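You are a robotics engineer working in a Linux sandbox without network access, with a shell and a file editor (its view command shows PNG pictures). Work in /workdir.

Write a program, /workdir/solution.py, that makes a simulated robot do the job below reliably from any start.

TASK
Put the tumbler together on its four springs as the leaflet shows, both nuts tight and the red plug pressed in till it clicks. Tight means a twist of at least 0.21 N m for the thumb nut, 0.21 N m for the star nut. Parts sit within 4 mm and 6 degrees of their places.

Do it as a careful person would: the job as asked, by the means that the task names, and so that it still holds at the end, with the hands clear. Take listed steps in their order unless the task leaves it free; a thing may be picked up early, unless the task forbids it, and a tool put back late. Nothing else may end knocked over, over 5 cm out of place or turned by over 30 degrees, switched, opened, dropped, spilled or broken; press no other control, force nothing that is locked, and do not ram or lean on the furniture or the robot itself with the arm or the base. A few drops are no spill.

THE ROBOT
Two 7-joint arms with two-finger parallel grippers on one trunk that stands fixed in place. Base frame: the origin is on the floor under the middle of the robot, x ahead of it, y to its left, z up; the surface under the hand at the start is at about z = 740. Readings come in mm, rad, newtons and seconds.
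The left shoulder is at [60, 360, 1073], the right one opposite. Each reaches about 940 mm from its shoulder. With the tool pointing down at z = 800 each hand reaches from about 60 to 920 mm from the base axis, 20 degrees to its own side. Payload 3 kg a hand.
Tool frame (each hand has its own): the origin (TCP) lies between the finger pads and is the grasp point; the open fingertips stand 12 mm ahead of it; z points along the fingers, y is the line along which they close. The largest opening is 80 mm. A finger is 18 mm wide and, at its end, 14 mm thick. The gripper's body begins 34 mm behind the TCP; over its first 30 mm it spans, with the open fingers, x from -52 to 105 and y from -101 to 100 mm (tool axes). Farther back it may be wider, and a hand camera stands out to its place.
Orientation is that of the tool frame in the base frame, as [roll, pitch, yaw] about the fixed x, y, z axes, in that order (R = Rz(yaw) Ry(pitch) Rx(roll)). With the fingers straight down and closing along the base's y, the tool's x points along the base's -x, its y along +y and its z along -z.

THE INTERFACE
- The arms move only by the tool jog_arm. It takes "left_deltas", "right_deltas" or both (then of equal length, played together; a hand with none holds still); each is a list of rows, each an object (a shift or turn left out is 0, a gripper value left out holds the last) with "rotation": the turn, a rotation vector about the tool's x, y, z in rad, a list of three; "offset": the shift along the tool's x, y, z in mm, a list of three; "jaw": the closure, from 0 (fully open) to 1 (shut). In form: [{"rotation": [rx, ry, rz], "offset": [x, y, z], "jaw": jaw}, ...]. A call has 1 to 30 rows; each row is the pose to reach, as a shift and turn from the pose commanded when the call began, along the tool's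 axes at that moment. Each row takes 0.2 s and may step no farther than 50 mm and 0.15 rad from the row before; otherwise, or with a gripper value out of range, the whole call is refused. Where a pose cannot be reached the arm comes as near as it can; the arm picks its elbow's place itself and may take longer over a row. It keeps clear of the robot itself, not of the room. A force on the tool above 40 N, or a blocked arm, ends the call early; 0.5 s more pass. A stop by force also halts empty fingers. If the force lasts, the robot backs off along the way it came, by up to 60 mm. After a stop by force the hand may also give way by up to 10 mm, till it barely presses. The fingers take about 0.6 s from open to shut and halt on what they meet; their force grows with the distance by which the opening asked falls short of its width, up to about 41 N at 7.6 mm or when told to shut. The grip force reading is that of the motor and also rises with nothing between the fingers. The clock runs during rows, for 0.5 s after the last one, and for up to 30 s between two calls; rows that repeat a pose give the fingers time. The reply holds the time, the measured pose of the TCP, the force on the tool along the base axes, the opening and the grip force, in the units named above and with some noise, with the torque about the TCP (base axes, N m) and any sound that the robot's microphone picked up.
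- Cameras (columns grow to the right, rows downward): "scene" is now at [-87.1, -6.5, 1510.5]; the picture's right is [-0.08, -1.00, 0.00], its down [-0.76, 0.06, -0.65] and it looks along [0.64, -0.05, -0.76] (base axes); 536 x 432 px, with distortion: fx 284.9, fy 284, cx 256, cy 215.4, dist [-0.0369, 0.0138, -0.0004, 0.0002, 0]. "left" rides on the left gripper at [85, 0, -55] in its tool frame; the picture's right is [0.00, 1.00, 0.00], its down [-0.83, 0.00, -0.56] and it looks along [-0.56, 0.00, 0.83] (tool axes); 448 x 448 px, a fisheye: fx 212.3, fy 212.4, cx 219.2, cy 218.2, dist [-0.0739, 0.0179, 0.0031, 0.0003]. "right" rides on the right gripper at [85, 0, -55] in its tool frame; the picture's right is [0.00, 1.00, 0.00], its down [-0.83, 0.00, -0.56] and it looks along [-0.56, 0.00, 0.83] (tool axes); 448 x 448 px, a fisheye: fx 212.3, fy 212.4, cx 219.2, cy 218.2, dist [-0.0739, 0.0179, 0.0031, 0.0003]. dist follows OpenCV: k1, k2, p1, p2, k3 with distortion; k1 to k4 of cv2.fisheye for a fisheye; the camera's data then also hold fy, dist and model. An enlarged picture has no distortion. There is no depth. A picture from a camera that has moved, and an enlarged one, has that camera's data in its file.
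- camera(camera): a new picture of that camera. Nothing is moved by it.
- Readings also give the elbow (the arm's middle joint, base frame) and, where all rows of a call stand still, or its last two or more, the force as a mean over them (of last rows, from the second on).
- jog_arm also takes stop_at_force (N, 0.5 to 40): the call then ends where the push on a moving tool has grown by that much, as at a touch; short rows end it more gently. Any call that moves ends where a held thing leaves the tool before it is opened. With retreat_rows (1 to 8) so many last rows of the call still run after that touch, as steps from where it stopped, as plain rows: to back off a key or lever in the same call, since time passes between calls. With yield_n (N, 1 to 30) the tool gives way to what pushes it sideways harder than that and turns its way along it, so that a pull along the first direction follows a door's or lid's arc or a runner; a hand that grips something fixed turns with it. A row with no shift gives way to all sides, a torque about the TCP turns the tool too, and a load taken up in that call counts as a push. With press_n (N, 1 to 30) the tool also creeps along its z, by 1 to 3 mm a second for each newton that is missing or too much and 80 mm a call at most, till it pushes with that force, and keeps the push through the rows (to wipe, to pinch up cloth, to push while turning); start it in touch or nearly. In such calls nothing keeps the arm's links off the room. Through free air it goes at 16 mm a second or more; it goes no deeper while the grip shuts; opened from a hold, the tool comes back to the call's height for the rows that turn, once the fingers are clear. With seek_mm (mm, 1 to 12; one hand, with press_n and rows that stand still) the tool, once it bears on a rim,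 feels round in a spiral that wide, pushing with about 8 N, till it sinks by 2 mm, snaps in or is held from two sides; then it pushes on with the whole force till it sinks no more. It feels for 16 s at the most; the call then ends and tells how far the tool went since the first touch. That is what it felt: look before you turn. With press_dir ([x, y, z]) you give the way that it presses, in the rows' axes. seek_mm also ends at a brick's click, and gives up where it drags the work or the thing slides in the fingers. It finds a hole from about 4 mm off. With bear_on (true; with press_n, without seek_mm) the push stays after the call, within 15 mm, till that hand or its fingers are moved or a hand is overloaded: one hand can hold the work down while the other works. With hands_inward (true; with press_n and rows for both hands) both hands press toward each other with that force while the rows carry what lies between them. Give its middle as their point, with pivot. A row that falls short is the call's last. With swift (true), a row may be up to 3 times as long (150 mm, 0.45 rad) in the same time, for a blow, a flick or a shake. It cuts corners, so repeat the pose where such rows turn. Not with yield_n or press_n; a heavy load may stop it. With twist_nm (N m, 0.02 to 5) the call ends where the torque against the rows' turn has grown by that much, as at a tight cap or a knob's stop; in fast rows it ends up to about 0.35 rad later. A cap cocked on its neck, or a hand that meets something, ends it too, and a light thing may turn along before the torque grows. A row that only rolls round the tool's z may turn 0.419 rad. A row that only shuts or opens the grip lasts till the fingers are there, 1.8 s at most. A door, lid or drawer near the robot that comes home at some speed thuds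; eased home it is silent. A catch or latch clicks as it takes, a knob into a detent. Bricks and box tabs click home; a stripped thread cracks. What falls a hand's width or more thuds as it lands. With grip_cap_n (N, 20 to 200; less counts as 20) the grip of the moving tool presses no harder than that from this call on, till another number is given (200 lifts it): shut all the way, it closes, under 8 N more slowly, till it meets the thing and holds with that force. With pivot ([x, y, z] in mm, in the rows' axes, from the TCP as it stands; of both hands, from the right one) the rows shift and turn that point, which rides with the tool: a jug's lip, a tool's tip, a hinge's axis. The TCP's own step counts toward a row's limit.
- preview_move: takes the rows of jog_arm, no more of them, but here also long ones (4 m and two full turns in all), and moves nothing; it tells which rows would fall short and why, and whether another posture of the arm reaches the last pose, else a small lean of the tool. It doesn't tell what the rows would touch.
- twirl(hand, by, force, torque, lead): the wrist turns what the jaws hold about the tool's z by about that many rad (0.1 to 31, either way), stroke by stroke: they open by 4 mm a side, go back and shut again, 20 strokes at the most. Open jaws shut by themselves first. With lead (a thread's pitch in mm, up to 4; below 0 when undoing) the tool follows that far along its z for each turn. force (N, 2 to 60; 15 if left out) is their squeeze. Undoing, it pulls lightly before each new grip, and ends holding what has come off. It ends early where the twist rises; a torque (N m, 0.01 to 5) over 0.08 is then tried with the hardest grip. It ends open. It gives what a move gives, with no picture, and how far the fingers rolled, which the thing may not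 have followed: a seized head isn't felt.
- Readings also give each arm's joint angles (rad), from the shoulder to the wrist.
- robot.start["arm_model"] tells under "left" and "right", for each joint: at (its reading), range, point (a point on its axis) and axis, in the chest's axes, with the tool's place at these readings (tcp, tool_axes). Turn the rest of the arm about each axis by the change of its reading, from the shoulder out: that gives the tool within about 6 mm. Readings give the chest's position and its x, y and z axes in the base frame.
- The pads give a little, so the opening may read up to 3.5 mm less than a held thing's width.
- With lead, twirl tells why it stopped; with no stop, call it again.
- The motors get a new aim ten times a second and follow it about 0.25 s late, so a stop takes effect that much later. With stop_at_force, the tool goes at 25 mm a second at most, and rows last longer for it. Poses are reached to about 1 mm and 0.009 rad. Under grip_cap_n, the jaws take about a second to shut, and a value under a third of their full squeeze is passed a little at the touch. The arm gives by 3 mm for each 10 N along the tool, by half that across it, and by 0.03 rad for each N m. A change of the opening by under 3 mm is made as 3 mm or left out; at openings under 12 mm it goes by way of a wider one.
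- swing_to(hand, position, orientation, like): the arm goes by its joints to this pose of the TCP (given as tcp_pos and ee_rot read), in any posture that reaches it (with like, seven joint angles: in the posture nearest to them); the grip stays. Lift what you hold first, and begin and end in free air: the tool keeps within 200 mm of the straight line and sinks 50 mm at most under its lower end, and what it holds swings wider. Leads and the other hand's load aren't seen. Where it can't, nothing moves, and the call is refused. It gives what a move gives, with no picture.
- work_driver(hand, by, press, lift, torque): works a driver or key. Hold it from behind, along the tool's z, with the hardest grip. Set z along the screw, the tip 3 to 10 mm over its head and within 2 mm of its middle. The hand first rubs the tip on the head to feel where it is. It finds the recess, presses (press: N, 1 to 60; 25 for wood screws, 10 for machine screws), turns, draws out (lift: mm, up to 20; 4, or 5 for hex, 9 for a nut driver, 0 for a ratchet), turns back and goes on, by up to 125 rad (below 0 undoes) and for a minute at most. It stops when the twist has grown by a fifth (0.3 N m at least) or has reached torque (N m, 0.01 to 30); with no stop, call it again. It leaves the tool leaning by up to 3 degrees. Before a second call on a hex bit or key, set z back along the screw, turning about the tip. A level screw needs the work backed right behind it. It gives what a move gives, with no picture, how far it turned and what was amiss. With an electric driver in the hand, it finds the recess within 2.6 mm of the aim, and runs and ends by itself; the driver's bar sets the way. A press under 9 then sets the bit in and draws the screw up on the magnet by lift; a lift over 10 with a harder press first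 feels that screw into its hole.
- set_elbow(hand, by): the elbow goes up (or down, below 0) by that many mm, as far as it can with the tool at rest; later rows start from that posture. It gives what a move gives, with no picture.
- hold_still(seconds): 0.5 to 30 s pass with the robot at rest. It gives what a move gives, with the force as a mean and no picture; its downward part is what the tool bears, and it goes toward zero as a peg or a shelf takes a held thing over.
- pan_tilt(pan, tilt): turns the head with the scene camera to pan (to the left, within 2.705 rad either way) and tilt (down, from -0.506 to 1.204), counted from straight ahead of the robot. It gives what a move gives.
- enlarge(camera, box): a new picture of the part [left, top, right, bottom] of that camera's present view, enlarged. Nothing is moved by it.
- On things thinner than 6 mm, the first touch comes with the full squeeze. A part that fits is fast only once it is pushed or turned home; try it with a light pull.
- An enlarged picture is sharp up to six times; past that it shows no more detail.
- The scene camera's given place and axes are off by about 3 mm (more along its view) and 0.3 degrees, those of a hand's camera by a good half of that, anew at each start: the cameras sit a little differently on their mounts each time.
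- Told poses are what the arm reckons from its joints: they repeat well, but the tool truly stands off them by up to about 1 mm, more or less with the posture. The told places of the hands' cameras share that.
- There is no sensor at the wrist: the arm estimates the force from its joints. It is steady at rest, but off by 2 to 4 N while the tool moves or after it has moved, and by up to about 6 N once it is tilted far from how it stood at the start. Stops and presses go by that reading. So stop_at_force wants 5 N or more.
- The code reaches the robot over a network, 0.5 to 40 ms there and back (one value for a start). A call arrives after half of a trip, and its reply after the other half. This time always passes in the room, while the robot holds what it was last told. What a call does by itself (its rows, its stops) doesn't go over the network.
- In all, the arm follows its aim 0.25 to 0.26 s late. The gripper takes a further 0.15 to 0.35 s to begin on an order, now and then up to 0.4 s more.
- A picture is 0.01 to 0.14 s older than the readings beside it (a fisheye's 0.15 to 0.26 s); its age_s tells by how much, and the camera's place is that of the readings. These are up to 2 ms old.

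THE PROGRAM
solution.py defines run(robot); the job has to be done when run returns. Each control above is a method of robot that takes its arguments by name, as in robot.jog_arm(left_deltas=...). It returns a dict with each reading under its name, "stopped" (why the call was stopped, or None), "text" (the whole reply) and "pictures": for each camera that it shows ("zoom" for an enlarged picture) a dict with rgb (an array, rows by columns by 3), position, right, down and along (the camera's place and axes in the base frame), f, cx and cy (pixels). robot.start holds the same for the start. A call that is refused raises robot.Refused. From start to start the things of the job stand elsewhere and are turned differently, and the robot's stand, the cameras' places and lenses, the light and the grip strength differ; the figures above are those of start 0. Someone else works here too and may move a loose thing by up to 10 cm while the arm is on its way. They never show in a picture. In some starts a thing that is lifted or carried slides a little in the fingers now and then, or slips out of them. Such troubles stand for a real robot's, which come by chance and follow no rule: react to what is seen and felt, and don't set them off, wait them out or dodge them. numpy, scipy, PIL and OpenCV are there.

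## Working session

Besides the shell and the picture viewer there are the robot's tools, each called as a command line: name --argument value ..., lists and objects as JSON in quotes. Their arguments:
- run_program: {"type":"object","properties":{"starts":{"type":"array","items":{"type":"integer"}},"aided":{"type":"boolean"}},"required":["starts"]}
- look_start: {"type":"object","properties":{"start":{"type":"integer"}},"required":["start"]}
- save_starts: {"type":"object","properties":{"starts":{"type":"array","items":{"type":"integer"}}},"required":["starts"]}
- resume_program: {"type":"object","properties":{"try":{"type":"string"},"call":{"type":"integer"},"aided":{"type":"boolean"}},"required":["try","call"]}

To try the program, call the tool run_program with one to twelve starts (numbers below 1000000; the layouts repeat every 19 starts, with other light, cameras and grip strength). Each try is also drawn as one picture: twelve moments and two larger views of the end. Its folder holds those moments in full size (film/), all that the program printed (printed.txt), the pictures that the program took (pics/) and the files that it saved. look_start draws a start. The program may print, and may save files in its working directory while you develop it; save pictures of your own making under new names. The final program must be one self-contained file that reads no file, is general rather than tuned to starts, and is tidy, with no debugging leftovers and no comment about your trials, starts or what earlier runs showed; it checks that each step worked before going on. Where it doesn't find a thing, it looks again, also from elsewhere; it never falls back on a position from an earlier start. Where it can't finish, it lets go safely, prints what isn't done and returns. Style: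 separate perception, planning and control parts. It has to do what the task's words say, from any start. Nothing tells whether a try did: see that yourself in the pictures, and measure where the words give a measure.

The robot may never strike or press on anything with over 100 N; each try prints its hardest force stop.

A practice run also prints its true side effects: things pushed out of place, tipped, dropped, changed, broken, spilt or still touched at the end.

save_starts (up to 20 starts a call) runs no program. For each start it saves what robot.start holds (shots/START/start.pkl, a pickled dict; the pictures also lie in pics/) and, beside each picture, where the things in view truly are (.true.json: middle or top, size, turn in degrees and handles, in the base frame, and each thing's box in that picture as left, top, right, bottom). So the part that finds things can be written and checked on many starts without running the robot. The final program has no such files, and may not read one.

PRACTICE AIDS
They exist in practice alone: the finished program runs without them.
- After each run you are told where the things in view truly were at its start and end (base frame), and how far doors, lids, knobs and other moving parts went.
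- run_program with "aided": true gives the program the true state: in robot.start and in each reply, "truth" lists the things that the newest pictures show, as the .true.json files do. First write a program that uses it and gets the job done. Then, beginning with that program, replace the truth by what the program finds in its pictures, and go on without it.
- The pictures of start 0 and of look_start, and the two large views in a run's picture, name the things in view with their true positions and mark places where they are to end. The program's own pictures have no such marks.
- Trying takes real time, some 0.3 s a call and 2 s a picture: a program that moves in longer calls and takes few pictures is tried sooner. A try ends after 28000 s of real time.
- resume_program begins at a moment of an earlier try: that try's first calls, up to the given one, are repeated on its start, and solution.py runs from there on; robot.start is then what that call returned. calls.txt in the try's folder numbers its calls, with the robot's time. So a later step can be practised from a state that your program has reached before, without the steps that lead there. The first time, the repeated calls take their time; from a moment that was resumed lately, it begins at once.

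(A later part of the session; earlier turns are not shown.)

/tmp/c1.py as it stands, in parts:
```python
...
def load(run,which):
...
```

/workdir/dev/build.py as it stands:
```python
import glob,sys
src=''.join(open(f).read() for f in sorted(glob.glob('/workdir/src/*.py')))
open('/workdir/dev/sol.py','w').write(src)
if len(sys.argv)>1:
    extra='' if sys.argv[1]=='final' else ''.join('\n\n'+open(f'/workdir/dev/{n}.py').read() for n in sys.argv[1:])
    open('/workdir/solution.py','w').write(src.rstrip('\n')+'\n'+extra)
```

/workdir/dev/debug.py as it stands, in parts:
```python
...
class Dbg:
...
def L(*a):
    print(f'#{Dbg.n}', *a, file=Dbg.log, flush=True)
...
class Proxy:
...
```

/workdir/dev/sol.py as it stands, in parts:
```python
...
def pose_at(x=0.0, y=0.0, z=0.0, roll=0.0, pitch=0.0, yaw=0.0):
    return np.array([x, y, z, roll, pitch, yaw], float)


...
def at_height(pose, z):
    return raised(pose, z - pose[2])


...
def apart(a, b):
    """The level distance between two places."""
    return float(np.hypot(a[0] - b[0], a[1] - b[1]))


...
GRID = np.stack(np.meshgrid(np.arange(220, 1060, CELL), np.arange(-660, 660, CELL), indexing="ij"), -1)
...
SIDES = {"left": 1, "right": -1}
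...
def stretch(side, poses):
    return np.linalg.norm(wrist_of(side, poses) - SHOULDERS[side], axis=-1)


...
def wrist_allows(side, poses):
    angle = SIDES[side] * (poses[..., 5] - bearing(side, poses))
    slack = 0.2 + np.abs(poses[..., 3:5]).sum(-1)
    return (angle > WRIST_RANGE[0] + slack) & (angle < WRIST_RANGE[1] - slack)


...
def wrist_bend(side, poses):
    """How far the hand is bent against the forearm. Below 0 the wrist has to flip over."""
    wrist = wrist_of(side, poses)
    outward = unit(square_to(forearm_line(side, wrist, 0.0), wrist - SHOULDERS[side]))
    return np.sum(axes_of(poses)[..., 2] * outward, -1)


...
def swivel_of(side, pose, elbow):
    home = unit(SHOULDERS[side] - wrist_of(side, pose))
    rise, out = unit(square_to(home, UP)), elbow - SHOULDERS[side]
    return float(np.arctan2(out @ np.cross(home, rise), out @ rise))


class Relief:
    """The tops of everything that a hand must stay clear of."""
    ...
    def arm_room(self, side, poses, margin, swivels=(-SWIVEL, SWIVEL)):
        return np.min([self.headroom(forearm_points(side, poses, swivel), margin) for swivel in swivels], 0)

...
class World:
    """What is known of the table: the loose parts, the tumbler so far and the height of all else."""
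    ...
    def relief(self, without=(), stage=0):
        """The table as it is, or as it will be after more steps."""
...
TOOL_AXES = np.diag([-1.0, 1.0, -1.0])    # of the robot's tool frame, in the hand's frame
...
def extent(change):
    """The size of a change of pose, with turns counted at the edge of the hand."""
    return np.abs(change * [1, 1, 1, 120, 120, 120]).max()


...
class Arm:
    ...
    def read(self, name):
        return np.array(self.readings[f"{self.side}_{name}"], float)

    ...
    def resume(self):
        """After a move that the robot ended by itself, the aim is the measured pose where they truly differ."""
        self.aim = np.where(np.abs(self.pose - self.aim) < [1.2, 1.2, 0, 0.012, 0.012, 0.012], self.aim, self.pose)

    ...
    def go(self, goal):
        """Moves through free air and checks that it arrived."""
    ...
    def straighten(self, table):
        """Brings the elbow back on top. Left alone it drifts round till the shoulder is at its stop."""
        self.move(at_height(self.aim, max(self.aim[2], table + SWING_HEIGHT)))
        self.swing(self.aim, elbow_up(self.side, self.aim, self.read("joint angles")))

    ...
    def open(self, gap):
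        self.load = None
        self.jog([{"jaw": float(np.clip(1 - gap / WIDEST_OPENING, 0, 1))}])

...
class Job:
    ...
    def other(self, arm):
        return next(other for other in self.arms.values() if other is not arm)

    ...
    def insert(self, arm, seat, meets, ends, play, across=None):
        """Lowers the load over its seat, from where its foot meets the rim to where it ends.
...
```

```bash
cd /workdir; sed -n 22,30p runs/041_start123/log.txt | cut -c1-200; echo; sed -n 652,668p runs/041_start122/log.txt | cut -c1-200; echo; grep -n "MISHAP\|>> pick\|>> shift\|>> make\|STANCE\|CLAMP_W\|TINT clamp" runs/041_start110/log.txt | sed -n '/clamp\|CLAMP/,$p' | head -50 | cut -c1-200
```

```text
#27 >> measure_base real 67
#28   . squeeze<measure_base<retry r t=49 [503.0, -76.5, 928.2] [-3.14  0.    0.  ] q [ 0.19  0.15  0.38 -2.51] F [0.5, -0.5, 2.5] sw -0.06 Tz 0.2 gap 0.0 
#29   . send<measure_base<retry r t=50 [591.6, -73.3, 928.3] [3.14 0.   0.  ] q [ 0.17  0.36  0.34 -2.54] F [-1.3, 0.9, 2.2] sw -0.13 Tz 0.08 gap 0.0 
#30   . send<measure_base<retry r t=51 [592.2, -73.1, 845.2] [-3.14  0.    0.  ] q [ 0.2   0.52  0.3  -2.48] F [0.5, 0.6, 2.1] sw -0.17 Tz -0.01 gap 0.0 
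#31   . lower<measure_base<retry r t=55 [591.7, -73.9, 821.6] [-3.14  0.    0.  ] q [ 0.21  0.56  0.29 -2.47] F [0.4, 0.7, 3.2] sw -0.18 Tz 0.23 gap 0.0 
#32   . lower<measure_base<retry r t=57 [592.2, -73.3, 812.4] [-3.14  0.    0.  ] q [ 0.21  0.58  0.28 -2.46] F [-0.8, -0.1, 2.5] sw -0.18 Tz 0.18 gap 0.0 stopped in row 10 (right hand): the force on 
#33   . lower<measure_base<retry r t=59 [592.1, -73.4, 812.5] [-3.14  0.    0.  ] q [ 0.21  0.58  0.28 -2.46] F [0.1, -0.6, 2.2] sw -0.18 Tz 0.24 gap 0.0 stopped in row 5 (right hand): TOUCH
#34   . measure_base<retry<run r t=60 [592.1, -72.9, 845.0] [-3.14 -0.    0.  ] q [ 0.19  0.52  0.31 -2.48] F [0.4, 1.1, 2.7] sw -0.18 Tz 0.09 gap 0.0 
#34 >> calibrate right real 83

#581   . send<pick<fetch l t=1094 [458.8, 83.3, 881.8] [ 3.14 -0.    2.18] q [ 0.29  0.15  0.31 -0.29] F [0.7, -0.1, 1.5] sw 0.05 Tz 0.15 gap 35.9 
#582   . send<pick<fetch l t=1094 [459.0, 84.2, 853.9] [ 3.14 -0.    2.18] q [ 0.3   0.23  0.29 -0.25] F [1.8, 0.3, 2.3] sw 0.08 Tz -0.02 gap 35.9 
#584 FIT RUBBER_WASHER pick<fetch<fit_next [458.42  83.81 740.6    0.     0.     0.  ] d [0.   0.27 0.   0.   0.   0.  ] s=0.72 
#585   . lower<pick<fetch l t=1100 [459.2, 83.6, 767.8] [ 3.14 -0.    2.18] q [ 0.38  0.46  0.18 -0.14] F [-0.4, 0.3, 3.7] sw 0.12 Tz 0.19 gap 35.9 
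#586   . settle<pick<fetch l t=1101 [456.7, 82.1, 767.7] [ 3.14 -0.    2.18] q [ 0.39  0.46  0.18 -0.14] F [0.5, -0.4, 3.0] sw 0.12 Tz 0.16 gap 35.9 
#587   . settle<pick<fetch l t=1102 [459.1, 83.7, 758.0] [ 3.14 -0.    2.18] q [ 0.39  0.49  0.16 -0.14] F [-1.0, 0.0, 2.1] sw 0.12 Tz 0.15 gap 35.9 
#588   . settle<pick<fetch l t=1102 [456.0, 82.5, 767.7] [ 3.14 -0.    2.18] q [ 0.39  0.46  0.18 -0.14] F [-0.1, -0.4, 1.0] sw 0.11 Tz 0.06 gap 35.9 
#589   . settle<pick<fetch l t=1104 [458.5, 84.1, 757.7] [ 3.14 -0.    2.18] q [ 0.39  0.49  0.16 -0.13] F [-0.7, 0.1, 2.0] sw 0.12 Tz 0.19 gap 35.9 
#590   . settle<pick<fetch l t=1104 [455.6, 81.5, 767.1] [ 3.14 -0.    2.18] q [ 0.39  0.46  0.18 -0.13] F [2.5, 1.4, 1.3] sw 0.11 Tz -0.02 gap 35.9 
#591   . settle<pick<fetch l t=1106 [458.4, 83.8, 757.9] [ 3.14 -0.    2.18] q [ 0.39  0.49  0.16 -0.13] F [0.5, -0.5, 2.1] sw 0.12 Tz 0.15 gap 35.9 
#592   . lower<pick<fetch l t=1106 [458.2, 83.7, 753.5] [ 3.14 -0.    2.18] q [ 0.4   0.5   0.16 -0.13] F [2.1, 0.4, 2.0] sw 0.12 Tz 0.13 gap 35.9 
#593   . squeeze<pick<fetch l t=1108 [458.5, 83.6, 754.8] [ 3.14 -0.    2.18] q [ 0.4   0.5   0.16 -0.13] F [-0.3, 0.9, 3.2] sw 0.12 Tz 0.03 gap 20.1 stopped in row 1 (left hand): the force on the too
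#594   . pick<fetch<fit_next l t=1109 [458.5, 84.3, 778.7] [ 3.14 -0.01  2.18] q [ 0.37  0.43  0.2  -0.15] F [1.2, 1.0, 1.0] sw 0.11 Tz 0.09 gap 19.9 
#595   . send<look_down_on<aim_at l t=1111 [457.8, 82.8, 993.0] [ 3.14 -0.    2.18] q [ 0.27 -0.09  0.34 -0.38] F [0.6, -0.1, 0.7] sw -0.03 Tz 0.17 gap 19.9 
#596   . send<look_down_on<aim_at l t=1116 [508.4, 53.9, 993.7] [-3.14 -0.   -0.35] q [ 0.27  0.08  0.33 -2.86] F [0.7, -1.2, 1.6] sw 0.03 Tz 0.03 gap 19.9 
#598 FIT ROD_EDGES aim_at<over_rod<fit_on_rod [590.61  25.22 821.1    0.     0.    -1.57] d [0.31 0.08 0.   0.   0.   0.  ] s=0.57 
#598 >> insert left    real 2023

461:#402 FIT CLAMP_WASHER inspect<fetch<fit_next [ 837.08 -428.17  740.1     0.      0.      0.  ] d [-0.4  0.   0.   0.   0.   0. ] s=0.87 
462:#402 TINT clamp washer 0.11
463:#402 >> pick right ('clamp washer', array([ 837.08, -428.17,  740.1 ,    0.  ,    0.  ,    0.  ])) real 1068
469:#409 FIT CLAMP_WASHER pick<fetch<fit_next [ 837.17 -428.71  740.1     0.      0.      0.  ] d [ 0.08 -0.54  0.    0.    0.    0.  ] s=0.86 
477:#416 MISHAP pick the fingers missed the clamp washer
478:#416 MISHAP fit_next the fingers missed the clamp washer
512:#460 STANCE clamp washer 0 [ 874.97 -374.29  740.1     0.      0.      0.  ] s=0.78 true None None
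513:#460 FIT CLAMP_WASHER inspect<fetch<fit_next [ 875.05 -374.52  740.1     0.      0.      0.  ] d [ 0.08 -0.23  0.    0.    0.    0.  ] s=0.88 
514:#460 TINT clamp washer 0.12
515:#460 >> shift ('clamp washer', array([ 875.05, -374.52,  740.1 ,    0.  ,    0.  ,    0.  ])) real 1198
516:#460 >> make_room ('clamp washer', array([ 875.05, -374.52,  740.1 ,    0.  ,    0.  ,    0.  ])) real 1199
517:#460 MISHAP make_room no hand can get at the clamp washer
518:#460 MISHAP shift no hand can get at the clamp washer
519:#460 MISHAP fit_next no hand can get at the clamp washer
552:#503 STANCE clamp washer 0 [ 875.22 -374.21  740.1     0.      0.      0.  ] s=0.83 true None None
553:#503 FIT CLAMP_WASHER inspect<fetch<fit_next [ 875.05 -374.38  740.1     0.      0.      0.  ] d [-0.17 -0.17  0.    0.    0.    0.  ] s=0.88 
554:#503 TINT clamp washer 0.11
555:#503 >> shift ('clamp washer', array([ 875.05, -374.38,  740.1 ,    0.  ,    0.  ,    0.  ])) real 1308
556:#503 >> make_room ('clamp washer', array([ 875.05, -374.38,  740.1 ,    0.  ,    0.  ,    0.  ])) real 1309
557:#503 MISHAP make_room no hand can get at the clamp washer
558:#503 MISHAP shift no hand can get at the clamp washer
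559:#503 MISHAP fit_next no hand can get at the clamp washer
594:#548 STANCE clamp washer 90 [868.92 219.02 740.1    0.     0.    -3.03] s=0.15 true None None
595:#548 MISHAP fit_next the clamp washer is not where it was seen
626:#589 STANCE clamp washer 0 [ 875.23 -374.34  740.1     0.      0.      0.  ] s=0.82 true None None
627:#589 FIT CLAMP_WASHER inspect<fetch<fit_next [ 875.27 -374.38  740.1     0.      0.      0.  ] d [ 0.04 -0.04  0.    0.    0.    0.  ] s=0.87 
628:#589 TINT clamp washer 0.13
629:#589 >> shift ('clamp washer', array([ 875.27, -374.38,  740.1 ,    0.  ,    0.  ,    0.  ])) real 1512
630:#589 >> make_room ('clamp washer', array([ 875.27, -374.38,  740.1 ,    0.  ,    0.  ,    0.  ])) real 1513
631:#589 MISHAP make_room no hand can get at the clamp washer
632:#589 MISHAP shift no hand can get at the clamp washer
633:#589 MISHAP fit_next no hand can get at the clamp washer
665:#631 STANCE clamp washer 0 [ 875.16 -374.37  740.1     0.      0.      0.  ] s=0.80 true None None
666:#631 FIT CLAMP_WASHER inspect<fetch<fit_next [ 875.16 -374.45  740.1     0.      0.      0.  ] d [ 0.   -0.08  0.    0.    0.    0.  ] s=0.88 
667:#631 TINT clamp washer 0.12
668:#631 >> shift ('clamp washer', array([ 875.16, -374.45,  740.1 ,    0.  ,    0.  ,    0.  ])) real 1619
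669:#631 >> pick right ('clamp washer', array([ 875.16, -374.45,  740.1 ,    0.  ,    0.  ,    0.  ])) real 1620
674:#637 FIT CLAMP_WASHER pick<shift<fetch [ 875.2  -374.24  740.1     0.      0.      0.  ] d [0.04 0.21 0.   0.   0.   0.  ] s=0.84 
696:#663 STANCE clamp washer 0 [ 680.63 -420.43  740.1     0.      0.      1.69] s=0.74 true None None
697:#663 FIT CLAMP_WASHER inspect<fetch<fit_next [ 680.67 -420.48  740.1     0.      0.      1.69] d [ 0.04 -0.04  0.    0.    0.    0.  ] s=0.84 
698:#663 TINT clamp washer 0.29
699:#663 >> pick right ('clamp washer', array([ 680.67, -420.48,  740.1 ,    0.  ,    0.  ,    1.69])) real 1695
703:#668 FIT CLAMP_WASHER pick<fetch<fit_next [ 680.21 -420.48  740.1     0.      0.      1.69] d [-0.46  0.    0.    0.    0.    0.  ] s=0.86 
725:#691 FIT CLAMP_WASHER sits<fit_next<retry [ 582.4  -130.46  870.1     0.      0.     -1.52] d [ 0.15 -0.36  0.    0.    0.    0.  ] s=0.80 
732:#695 >> pick right ('thumb nut', array([ 703.85, -309.02,  740.1 ,    0.  ,    0.  ,    0.  ])) real 1774
791:#751 >> pick right ('lid', array([ 575.39, -330.88,  740.1 ,    0.  ,    0.  ,   -1.72])) real 2438
852:#808 >> pick right ('rubber washer', array([ 433.  , -167.43,  740.1 ,    0.  ,    0.  ,    0.  ])) real 2567
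890:#845 >> pick right ('star nut', array([ 739.45, -378.23,  740.1 ,    0.  ,    0.  ,   -0.11])) real 2651
970:#921 >> shift ('plug', array([727.96, -73.69, 740.1 ,   0.  ,   0.  ,   0.  ])) real 3286
971:#921 >> pick right ('plug', array([727.96, -73.69, 740.1 ,   0.  ,   0.  ,   0.  ])) real 3287
```

```bash
cd /workdir; cat > /tmp/swv.py <<'E'
import sys,glob,pickle,re,numpy as np
sys.path.insert(0,'/workdir/dev')
from sol import *
np.set_printoptions(precision=2,suppress=True,linewidth=200)
def hp(pos,rot): return np.r_[pos,Rotation.from_matrix(Rotation.from_euler('xyz',rot).as_matrix()@TOOL_AXES).as_euler('xyz')]
rows=[]
for d in sorted(glob.glob('/workdir/runs/'+sys.argv[1]+'_*')):
    D=pickle.load(open(d+'/dbg.pkl','rb')); log=open(d+'/log.txt').read().split('\n')
    fitn=[int(l.split()[0][1:]) for l in log if ' FIT ' in l and ' sits<' in l]
    names={int(l.split()[0][1:]):l.split()[2] for l in log if '   . ' in l}
    sitn=sorted({int(l.split()[0][1:]) for l in log if l.endswith(' STATE ') or ' STATE ' in l})
    prev={}; cache={}
    for n,h,pos,rot,q,el in D['moves']:
        p=hp(pos,rot); sw=swivel_of(h,p,np.array(el))
        S=[s for s in D['surveys'] if s['n']<=n]
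        if S:
            S=S[-1]; k=len([x for x in sitn if x<=n]); k=k-(k>9)-(k>12); key=(S['n'],k)
            if key not in cache:
                w=World(S['table']); w.clutter=S['clutter']; w.base=S['base']; w.done=min(k,12); cache[key]=w.relief()
            R=cache[key]
            room=[R.arm_room(h,p[None],m,[sw])[0] for m in (0,8,14,24)]
            if h in prev and prev[h][0][2]-p[2]>40 and apart(prev[h][0],p)<10: rows.append((prev[h][0][2]-p[2],prev[h][1],sw,np.abs(p[3:5]).sum()))
            if room[2]<0 and names.get(n,'').split('<')[0] not in('settle','open','squeeze'): print(d[-3:],n,h[0],names.get(n),p,'sw',round(sw,2),'room',np.array(room))
        prev[h]=(p,sw)
r=np.array(rows); dr=r[:,2]-r[:,1]
for t in (r[:,3]<0.05,r[:,3]>=0.05):
    print(t.sum(),'drift',np.percentile(dr[t],[0,1,10,50,90,99,100]),'per100',np.percentile((dr/r[:,0]*100)[t],[0,1,10,50,90,99,100]),'final',np.percentile(np.abs(r[t,2]),[50,90,99,100]))
E
python /tmp/swv.py 041 | cut -c1-170
```

```text
104 514 r send<put_aside<shift [ 721.8  -298.7   794.2     0.02   -0.49   -1.13] sw 0.44 room [877.23 -24.21 -30.21 -33.55]
104 515 r send<put_aside<empty_hands [ 721.6  -298.9   794.7     0.01   -0.49   -1.13] sw 0.44 room [878.01 -23.45 -29.45 -38.19]
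104 516 r send<put_aside<empty_hands [ 721.5  -298.9   796.9     0.01   -0.49   -1.13] sw 0.44 room [880.17 -21.33 -27.33 -36.03]
104 517 r send<put_aside<empty_hands [ 717.9  -296.2   796.7    -0.     -0.49   -1.11] sw 0.44 room [880.48 -21.03 -27.03 -35.72]
104 518 r send<put_aside<empty_hands [ 719.5  -297.1   790.3     0.01   -0.49   -1.12] sw 0.44 room [873.27 -28.15 -34.15 -42.93]
104 519 r send<put_aside<empty_hands [ 719.1  -297.    789.4     0.     -0.49   -1.12] sw 0.44 room [872.91 -28.47 -34.47 -43.29]
104 520 r send<put_aside<empty_hands [ 721.1  -297.4   790.2     0.01   -0.49   -1.12] sw 0.44 room [873.56 -27.84 -33.84 -42.64]
104 521 r send<put_aside<empty_hands [ 720.4  -295.8   793.1     0.01   -0.49   -1.12] sw 0.44 room [876.69 -24.76 -30.76 -39.51]
104 522 r send<put_aside<empty_hands [ 721.2  -297.5   793.9     0.01   -0.49   -1.12] sw 0.44 room [877.43 -24.04 -30.04 -38.77]
104 523 r send<put_aside<empty_hands [ 718.3  -296.2   794.      0.01   -0.49   -1.12] sw 0.44 room [877.39 -24.07 -30.07 -38.81]
104 524 r send<put_aside<empty_hands [ 719.   -297.1   789.1     0.01   -0.49   -1.13] sw 0.44 room [871.98 -29.41 -35.41 -44.22]
104 525 r send<put_aside<empty_hands [ 719.4  -297.3   788.8     0.01   -0.49   -1.12] sw 0.44 room [871.8  -29.63 -35.63 -44.4 ]
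104 526 r send<put_aside<empty_hands [ 719.   -297.5   788.2     0.01   -0.49   -1.13] sw 0.44 room [871.69 -29.61 -35.61 -44.51]
104 527 r lower<put_aside<empty_hands [ 721.2  -298.2   788.8     0.02   -0.49   -1.13] sw 0.44 room [872.   -29.33 -35.33 -44.2 ]
110 960 r lower<pick<fetch [699.9   -0.4  760.3   -0.     0.     1.75] sw -0.02 room [15.36  5.   -3.61 -9.37]
119 249 l lower<pick<shift [846.2   17.   783.7    0.     0.56   3.05] sw -0.16 room [11.58  3.58 -2.42 -6.3 ]
119 256 l lower<pick<shift [846.4   16.7  769.1    0.     0.56   3.05] sw -0.15 room [ -3.02 -11.02 -17.02 -21.04]
121 437 l lower<pick<fetch [720.2   40.1  757.9   -0.     0.     0.26] sw -0.01 room [ 15.23   1.64  -4.4  -14.03]
121 704 r lower<pick<fetch [680.9  -39.5  759.7    0.     0.    -0.27] sw 0.01 room [20.39 12.39 -1.17 -5.8 ]
122 624 l lower<pick<shift [771.1 101.1 761.3   0.   -0.    0. ] sw -0.03 room [11.48  2.74 -6.37 -8.37]
122 630 l lower<put_aside<shift [745.3  159.8  761.     0.    -0.    -0.04] sw -0.02 room [21.02 13.02 -3.6  -5.6 ]
122 645 l lower<pick<fetch [739.9  160.3  760.8    0.     0.     0.53] sw -0.1 room [21.48  2.89 -3.11 -7.85]
123 622 r lower<pick<fetch [ 556.1  -242.2   754.3    -0.      0.     -0.95] sw 0.34 room [26.83 -0.79 -6.79 -8.79]
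123 666 r send<put_aside<shift [ 722.7  -298.4   798.      0.01   -0.49   -1.14] sw 0.46 room [-12.97 -20.97 -26.97 -35.37]
123 667 r send<put_aside<empty_hands [ 722.8  -298.7   799.3     0.01   -0.49   -1.14] sw 0.46 room [-11.44 -19.44 -25.44 -33.8 ]
123 668 r send<put_aside<empty_hands [ 722.7  -298.9   800.3     0.01   -0.49   -1.14] sw 0.46 room [-10.44 -18.44 -24.44 -32.79]
123 669 r send<put_aside<empty_hands [ 716.9  -295.3   800.9    -0.     -0.49   -1.13] sw 0.45 room [ -8.61 -16.61 -22.61 -31.17]
123 670 r send<put_aside<empty_hands [ 721.3  -299.1   796.      0.01   -0.49   -1.14] sw 0.46 room [-14.71 -22.71 -28.71 -37.25]
123 671 r send<put_aside<empty_hands [ 720.1  -299.3   795.1     0.01   -0.49   -1.14] sw 0.46 room [ -0.78 -23.36 -29.36 -37.93]
123 672 r send<put_aside<empty_hands [ 721.5  -298.2   796.9     0.01   -0.49   -1.14] sw 0.46 room [-13.53 -21.53 -27.53 -36.03]
123 673 r send<put_aside<empty_hands [ 717.6  -294.6   797.4    -0.01   -0.49   -1.13] sw 0.45 room [-12.38 -20.38 -26.38 -34.87]
123 674 r send<put_aside<empty_hands [ 722.3  -296.8   797.2     0.01   -0.49   -1.14] sw 0.46 room [-13.98 -21.98 -27.98 -36.41]
123 675 r send<put_aside<empty_hands [ 722.3  -296.8   797.2     0.01   -0.49   -1.14] sw 0.46 room [-13.98 -21.98 -27.98 -36.41]
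123 676 r send<put_aside<empty_hands [ 716.5  -296.8   795.6    -0.01   -0.5    -1.12] sw 0.46 room [-15.17 -23.17 -29.17 -37.56]
123 677 r send<put_aside<empty_hands [ 716.9  -294.2   796.7    -0.01   -0.49   -1.12] sw 0.45 room [-13.   -21.   -27.   -35.56]
123 678 r send<put_aside<empty_hands [ 722.   -296.5   796.7     0.01   -0.49   -1.14] sw 0.46 room [-14.26 -22.26 -28.26 -36.74]
123 679 r send<put_aside<empty_hands [ 721.1  -296.9   795.5     0.01   -0.49   -1.13] sw 0.46 room [-15.2  -23.2  -29.2  -37.71]
123 680 r send<put_aside<empty_hands [ 720.9  -295.4   797.4     0.01   -0.49   -1.13] sw 0.45 room [-12.97 -20.97 -26.97 -35.49]
123 681 r send<put_aside<empty_hands [ 717.4  -295.    797.3    -0.01   -0.49   -1.12] sw 0.45 room [-12.79 -20.79 -26.79 -35.26]
123 682 r send<put_aside<empty_hands [ 720.8  -297.1   795.2     0.01   -0.49   -1.13] sw 0.46 room [-15.93 -23.93 -29.93 -38.4 ]
123 683 r send<put_aside<empty_hands [ 720.6  -297.    798.      0.01   -0.49   -1.13] sw 0.46 room [-13.05 -21.05 -27.05 -35.5 ]
123 684 r send<put_aside<empty_hands [ 717.7  -294.9   798.5     0.01   -0.49   -1.13] sw 0.46 room [-12.49 -20.49 -26.49 -34.97]
123 685 r send<put_aside<empty_hands [ 720.8  -298.1   792.9     0.02   -0.49   -1.14] sw 0.46 room [ -4.88 -27.49 -33.49 -42.01]
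123 686 r send<put_aside<empty_hands [ 722.   -299.5   792.3     0.02   -0.49   -1.15] sw 0.46 room [ -5.21 -27.81 -33.81 -42.32]
123 687 r send<put_aside<empty_hands [ 720.7  -298.4   795.4     0.02   -0.49   -1.14] sw 0.46 room [ -2.05 -24.63 -30.63 -39.1 ]
123 688 r send<put_aside<empty_hands [ 717.2  -295.1   796.1    -0.01   -0.49   -1.12] sw 0.46 room [-13.82 -21.82 -27.82 -36.34]
123 689 r send<put_aside<empty_hands [ 722.   -297.9   794.2     0.01   -0.49   -1.14] sw 0.46 room [-17.08 -25.08 -31.08 -39.56]
123 690 r send<put_aside<empty_hands [ 720.8  -296.4   795.9     0.01   -0.49   -1.14] sw 0.46 room [-15.15 -23.15 -29.15 -37.64]
123 691 r send<put_aside<empty_hands [ 722.2  -298.3   797.1     0.01   -0.49   -1.14] sw 0.46 room [-14.1  -22.1  -28.1  -36.56]
123 692 r send<put_aside<empty_hands [ 717.8  -295.3   796.9    -0.     -0.49   -1.12] sw 0.46 room [-13.98 -21.98 -27.98 -36.4 ]
123 693 r send<put_aside<empty_hands [ 721.3  -298.4   793.2     0.01   -0.49   -1.14] sw 0.46 room [-18.58 -26.58 -32.58 -41.04]
123 694 r send<put_aside<empty_hands [ 722.3  -299.1   792.9     0.01   -0.49   -1.14] sw 0.46 room [-18.6  -26.6  -32.6  -41.09]
123 695 r send<put_aside<empty_hands [ 721.8  -298.3   795.7     0.01   -0.49   -1.14] sw 0.46 room [-15.55 -23.55 -29.55 -38.  ]
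123 696 r send<put_aside<empty_hands [ 721.8  -298.6   796.9     0.01   -0.49   -1.14] sw 0.46 room [-14.56 -22.56 -28.56 -37.01]
123 697 r send<put_aside<empty_hands [ 717.1  -294.9   797.3    -0.     -0.5    -1.13] sw 0.46 room [-13.83 -21.83 -27.83 -36.23]
123 698 r send<put_aside<empty_hands [ 720.6  -298.6   793.1     0.01   -0.5    -1.14] sw 0.46 room [ -4.46 -27.05 -33.05 -41.49]
123 699 r send<put_aside<empty_hands [ 721.9  -299.7   792.7     0.01   -0.49   -1.14] sw 0.46 room [-19.17 -27.17 -33.17 -41.62]
501 drift [-0.26 -0.16 -0.04  0.    0.05  0.26  0.6 ] per100 [-0.18 -0.14 -0.04  0.    0.05  0.12  0.32] final [0.12 0.4  0.74 0.91]
61 drift [-0.16 -0.12 -0.05 -0.    0.08  0.17  0.18] per100 [-0.09 -0.09 -0.03 -0.    0.05  0.09  0.1 ] final [0.14 0.56 0.86 0.89]
```

```bash
cd /workdir; cat > dev/elbowprobe.py <<'E'
def run(robot):
    Dbg.log = open('log.txt', 'w'); Dbg.t0 = time.time()
    job = Job(Proxy(robot)); rng = np.random.default_rng(int(abs(robot.start['left_tcp_pos'][0]) * 100)); out = []
    flat = Relief(740, np.zeros(GRID.shape[:2], np.float32), [])
    side = 'right' if rng.random() < 0.5 else 'left'
    arm = job.arms[side]; o = job.other(arm)
    o.go(at_height(o.aim, 1100)); o.go(pose_at(560, 560 * SIDES[o.side], 1100, yaw=o.aim[5]))
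    def sw(): return round(swivel_of(side, arm.pose, arm.read('elbow')), 2)
    k = 0
    while k < 22:
        p = pose_at(rng.uniform(400, 740), rng.uniform(-60, 200) * SIDES[side], 890, 0, rng.choice([0, -0.49, -0.28, 0.42, 0.7, 0.83]), rng.uniform(-4, 4))
        if k == 0: p = pose_at(718, 200 * SIDES[side], 890, 0, -0.49, 1.13 * SIDES[side])
        low = at_height(p, 765)
        if not wrist_allows(side, low) or stretch(side, low) > 690 or stretch(side, at_height(p, 1090)) > 700 or wrist_bend(side, low) < 0: continue
        k += 1
        try:
            arm.go(at_height(arm.aim, 1090)); arm.go(at_height(p, 1090)); a = sw()
            arm.straighten(740); b = sw(); ok = 'reach' not in arm.readings['text']
            arm.go(at_height(p, 990)); c = sw()
            arm.readings = arm.robot.set_elbow(hand=side, by=200); arm.resume(); d = sw()
            arm.go(p); e = sw()
            arm.readings = arm.robot.set_elbow(hand=side, by=200); arm.resume(); f = sw()
            L('ROW', side, p, 'bend', round(float(wrist_bend(side, low)), 2), 'q', arm.read('joint angles'), 'sw', a, 'swing', ok, b, 'down', c, 'set', d, 'down', e, 'set', f, 'err', extent(arm.pose - p).round(1))
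        except Mishap as m: L('ROW', side, p, m)
E
python dev/build.py debug elbowprobe
```

```text
(no output)
```

run_program --starts '[2,3,60,62]' --aided true

```text
start 2: the program ran to its end; ended at 254 s after 181 calls; force stops 0; side effects: none; picture: runs/042_start2/film.png
truly, at the start (base frame, mm): tumbler base middle [734.0, 64.0, 776.0], turned -78.0 degrees; coil spring middle [532.0, 112.0, 755.0], turned -140.0 degrees; coil spring middle [780.0, -67.0, 755.0], turned 85.0 degrees; coil spring middle [854.0, 81.0, 755.0], turned -39.0 degrees; coil spring middle [616.0, 103.0, 755.0], turned -2.0 degrees; shaker plate middle [792.0, 300.0, 796.0], turned 87.0 degrees; tumbler bowl middle [616.0, 263.0, 770.0], turned -35.0 degrees; clamp washer middle [528.0, -96.0, 744.0], turned 93.0 degrees; tumbler lid middle [655.0, -115.0, 751.0], turned -90.0 degrees; rubber washer middle [823.0, -183.0, 744.0], turned 13.0 degrees; thumb nut middle [832.0, -69.0, 747.0], turned -102.0 degrees; star nut middle [770.0, -248.0, 749.0], turned 49.0 degrees; filler plug middle [474.0, 129.0, 749.0], turned 171.0 degrees; cloth middle [696.0, -367.0, 756.0], its own corners [[649.0, -460.0, 752.0], [700.0, -449.0, 755.0], [692.0, -260.0, 741.0], [630.0, -353.0, 741.0]], 28% lying open; copper fan pendant middle [605.0, 425.0, 770.0], turned -90.0 degrees; black fan pendant middle [641.0, 425.0, 770.0], turned -90.0 degrees
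truly, at the end (base frame, mm): tumbler base middle [734.0, 64.0, 776.0], turned -78.0 degrees; coil spring middle [532.0, 112.0, 755.0], turned -140.0 degrees; coil spring middle [780.0, -67.0, 755.0], turned 85.0 degrees; coil spring middle [854.0, 81.0, 755.0], turned -39.0 degrees; coil spring middle [616.0, 103.0, 755.0], turned -2.0 degrees; shaker plate middle [792.0, 300.0, 796.0], turned 87.0 degrees; tumbler bowl middle [616.0, 263.0, 770.0], turned -35.0 degrees; clamp washer middle [528.0, -96.0, 744.0], turned 93.0 degrees; tumbler lid middle [655.0, -115.0, 751.0], turned -90.0 degrees; rubber washer middle [823.0, -183.0, 744.0], turned 13.0 degrees; thumb nut middle [832.0, -69.0, 747.0], turned -102.0 degrees; star nut middle [770.0, -248.0, 749.0], turned 49.0 degrees; filler plug middle [474.0, 129.0, 749.0], turned 171.0 degrees; cloth middle [696.0, -367.0, 756.0], its own corners [[649.0, -460.0, 752.0], [700.0, -449.0, 755.0], [692.0, -260.0, 741.0], [630.0, -353.0, 741.0]], 28% lying open; leaflet middle [919.0, -520.0, 873.0], turned -90.0 degrees

start 3: the program ran to its end; ended at 252 s after 179 calls; force stops 0; side effects: none; picture: runs/042_start3/film.png
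truly, at the start (base frame, mm): tumbler base middle [690.0, 25.0, 776.0], turned -90.0 degrees; coil spring middle [554.0, 99.0, 755.0], turned -77.0 degrees; coil spring middle [842.0, -135.0, 755.0], turned 112.0 degrees; coil spring middle [765.0, -336.0, 755.0], turned -118.0 degrees; coil spring middle [854.0, 78.0, 755.0], turned -30.0 degrees; shaker plate middle [802.0, 195.0, 796.0], turned -86.0 degrees; tumbler bowl middle [602.0, 237.0, 770.0], turned -171.0 degrees; clamp washer middle [788.0, -87.0, 744.0], turned 164.0 degrees; tumbler lid middle [638.0, -151.0, 751.0], turned -81.0 degrees; rubber washer middle [834.0, -182.0, 744.0], turned 152.0 degrees; thumb nut middle [837.0, 25.0, 747.0], turned 168.0 degrees; star nut middle [765.0, -214.0, 749.0], turned -149.0 degrees; filler plug middle [449.0, -81.0, 749.0], turned -44.0 degrees; cloth middle [696.0, -417.0, 756.0], its own corners [[649.0, -510.0, 752.0], [700.0, -499.0, 755.0], [692.0, -310.0, 741.0], [630.0, -403.0, 741.0]], 28% lying open; copper fan pendant middle [605.0, 375.0, 770.0], turned -90.0 degrees; black fan pendant middle [641.0, 375.0, 770.0], turned -90.0 degrees
truly, at the end (base frame, mm): tumbler base middle [690.0, 25.0, 776.0], turned -90.0 degrees; coil spring middle [554.0, 99.0, 755.0], turned -77.0 degrees; coil spring middle [842.0, -135.0, 755.0], turned 112.0 degrees; coil spring middle [765.0, -336.0, 755.0], turned -118.0 degrees; coil spring middle [854.0, 78.0, 755.0], turned -30.0 degrees; shaker plate middle [802.0, 195.0, 796.0], turned -86.0 degrees; tumbler bowl middle [602.0, 237.0, 770.0], turned -171.0 degrees; clamp washer middle [788.0, -87.0, 744.0], turned 164.0 degrees; tumbler lid middle [638.0, -151.0, 751.0], turned -81.0 degrees; rubber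 washer middle [834.0, -182.0, 744.0], turned 152.0 degrees; thumb nut middle [837.0, 25.0, 747.0], turned 168.0 degrees; star nut middle [765.0, -214.0, 749.0], turned -149.0 degrees; filler plug middle [449.0, -81.0, 749.0], turned -44.0 degrees; copper fan pendant middle [605.0, 375.0, 770.0], turned -90.0 degrees; black fan pendant middle [641.0, 375.0, 770.0], turned -90.0 degrees; gold fan pendant middle [677.0, 375.0, 770.0], turned -90.0 degrees

start 60: the program ran to its end; ended at 266 s after 181 calls; force stops 0; side effects: none; picture: runs/042_start60/film.png
truly, at the start (base frame, mm): tumbler base middle [690.0, 25.0, 776.0], turned -90.0 degrees; coil spring middle [554.0, 100.0, 755.0], turned -77.0 degrees; coil spring middle [842.0, -135.0, 755.0], turned 112.0 degrees; coil spring middle [765.0, -336.0, 755.0], turned -118.0 degrees; coil spring middle [854.0, 78.0, 755.0], turned -30.0 degrees; shaker plate middle [801.0, 195.0, 796.0], turned -86.0 degrees; tumbler bowl middle [602.0, 237.0, 770.0], turned -171.0 degrees; clamp washer middle [788.0, -87.0, 744.0], turned 164.0 degrees; tumbler lid middle [638.0, -151.0, 751.0], turned -81.0 degrees; rubber washer middle [834.0, -182.0, 744.0], turned 152.0 degrees; thumb nut middle [837.0, 25.0, 747.0], turned 168.0 degrees; star nut middle [766.0, -214.0, 749.0], turned -149.0 degrees; filler plug middle [449.0, -81.0, 749.0], turned -44.0 degrees; copper fan pendant middle [605.0, 375.0, 770.0], turned -90.0 degrees; black fan pendant middle [641.0, 375.0, 770.0], turned -90.0 degrees; gold fan pendant middle [677.0, 375.0, 770.0], turned -90.0 degrees
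truly, at the end (base frame, mm): tumbler base middle [690.0, 25.0, 776.0], turned -90.0 degrees; coil spring middle [554.0, 100.0, 755.0], turned -77.0 degrees; coil spring middle [842.0, -135.0, 755.0], turned 112.0 degrees; coil spring middle [765.0, -336.0, 755.0], turned -118.0 degrees; coil spring middle [854.0, 78.0, 755.0], turned -30.0 degrees; shaker plate middle [801.0, 195.0, 796.0], turned -86.0 degrees; tumbler bowl middle [602.0, 237.0, 770.0], turned -171.0 degrees; clamp washer middle [788.0, -87.0, 744.0], turned 164.0 degrees; tumbler lid middle [638.0, -151.0, 751.0], turned -81.0 degrees; rubber washer middle [834.0, -182.0, 744.0], turned 152.0 degrees; thumb nut middle [837.0, 25.0, 747.0], turned 168.0 degrees; star nut middle [766.0, -214.0, 749.0], turned -149.0 degrees; filler plug middle [449.0, -81.0, 749.0], turned -44.0 degrees; hook bar middle [597.0, 580.0, 748.0], turned -90.0 degrees; rack foot middle [705.0, 580.0, 859.0], turned -90.0 degrees; cloth middle [696.0, -417.0, 756.0], its own corners [[650.0, -510.0, 752.0], [700.0, -499.0, 755.0], [692.0, -310.0, 741.0], [630.0, -403.0, 741.0]], 28% lying open

start 62: the program ran to its end; ended at 261 s after 181 calls; force stops 0; side effects: none; picture: runs/042_start62/film.png
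truly, at the start (base frame, mm): tumbler base middle [679.0, 74.0, 776.0], turned -91.0 degrees; coil spring middle [846.0, 16.0, 755.0], turned -83.0 degrees; coil spring middle [462.0, 177.0, 755.0], turned -179.0 degrees; coil spring middle [488.0, 57.0, 755.0], turned 16.0 degrees; coil spring middle [793.0, 49.0, 755.0], turned -154.0 degrees; shaker plate middle [800.0, 228.0, 796.0], turned -87.0 degrees; tumbler bowl middle [655.0, 265.0, 770.0], turned -90.0 degrees; clamp washer middle [568.0, -11.0, 744.0], turned 150.0 degrees; tumbler lid middle [598.0, -132.0, 751.0], turned -89.0 degrees; rubber washer middle [751.0, -185.0, 744.0], turned -165.0 degrees; thumb nut middle [551.0, 97.0, 747.0], turned -125.0 degrees; star nut middle [792.0, -264.0, 749.0], turned 179.0 degrees; filler plug middle [799.0, -59.0, 749.0], turned -141.0 degrees; cloth middle [696.0, -367.0, 756.0], its own corners [[649.0, -460.0, 752.0], [700.0, -449.0, 755.0], [692.0, -260.0, 741.0], [630.0, -353.0, 741.0]], 28% lying open; copper fan pendant middle [605.0, 425.0, 770.0], turned -90.0 degrees; black fan pendant middle [641.0, 425.0, 770.0], turned -90.0 degrees
truly, at the end (base frame, mm): tumbler base middle [679.0, 74.0, 776.0], turned -91.0 degrees; coil spring middle [846.0, 16.0, 755.0], turned -83.0 degrees; coil spring middle [462.0, 177.0, 755.0], turned -179.0 degrees; coil spring middle [488.0, 57.0, 755.0], turned 16.0 degrees; coil spring middle [793.0, 49.0, 755.0], turned -154.0 degrees; shaker plate middle [800.0, 228.0, 796.0], turned -87.0 degrees; tumbler bowl middle [655.0, 265.0, 770.0], turned -90.0 degrees; clamp washer middle [568.0, -11.0, 744.0], turned 150.0 degrees; tumbler lid middle [598.0, -132.0, 751.0], turned -89.0 degrees; rubber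 washer middle [751.0, -185.0, 744.0], turned -165.0 degrees; thumb nut middle [551.0, 97.0, 747.0], turned -125.0 degrees; star nut middle [792.0, -264.0, 749.0], turned 179.0 degrees; filler plug middle [799.0, -59.0, 749.0], turned -141.0 degrees; copper fan pendant middle [605.0, 425.0, 770.0], turned -90.0 degrees; hook bar middle [597.0, 630.0, 748.0], turned -90.0 degrees; black fan pendant middle [641.0, 425.0, 770.0], turned -90.0 degrees
```

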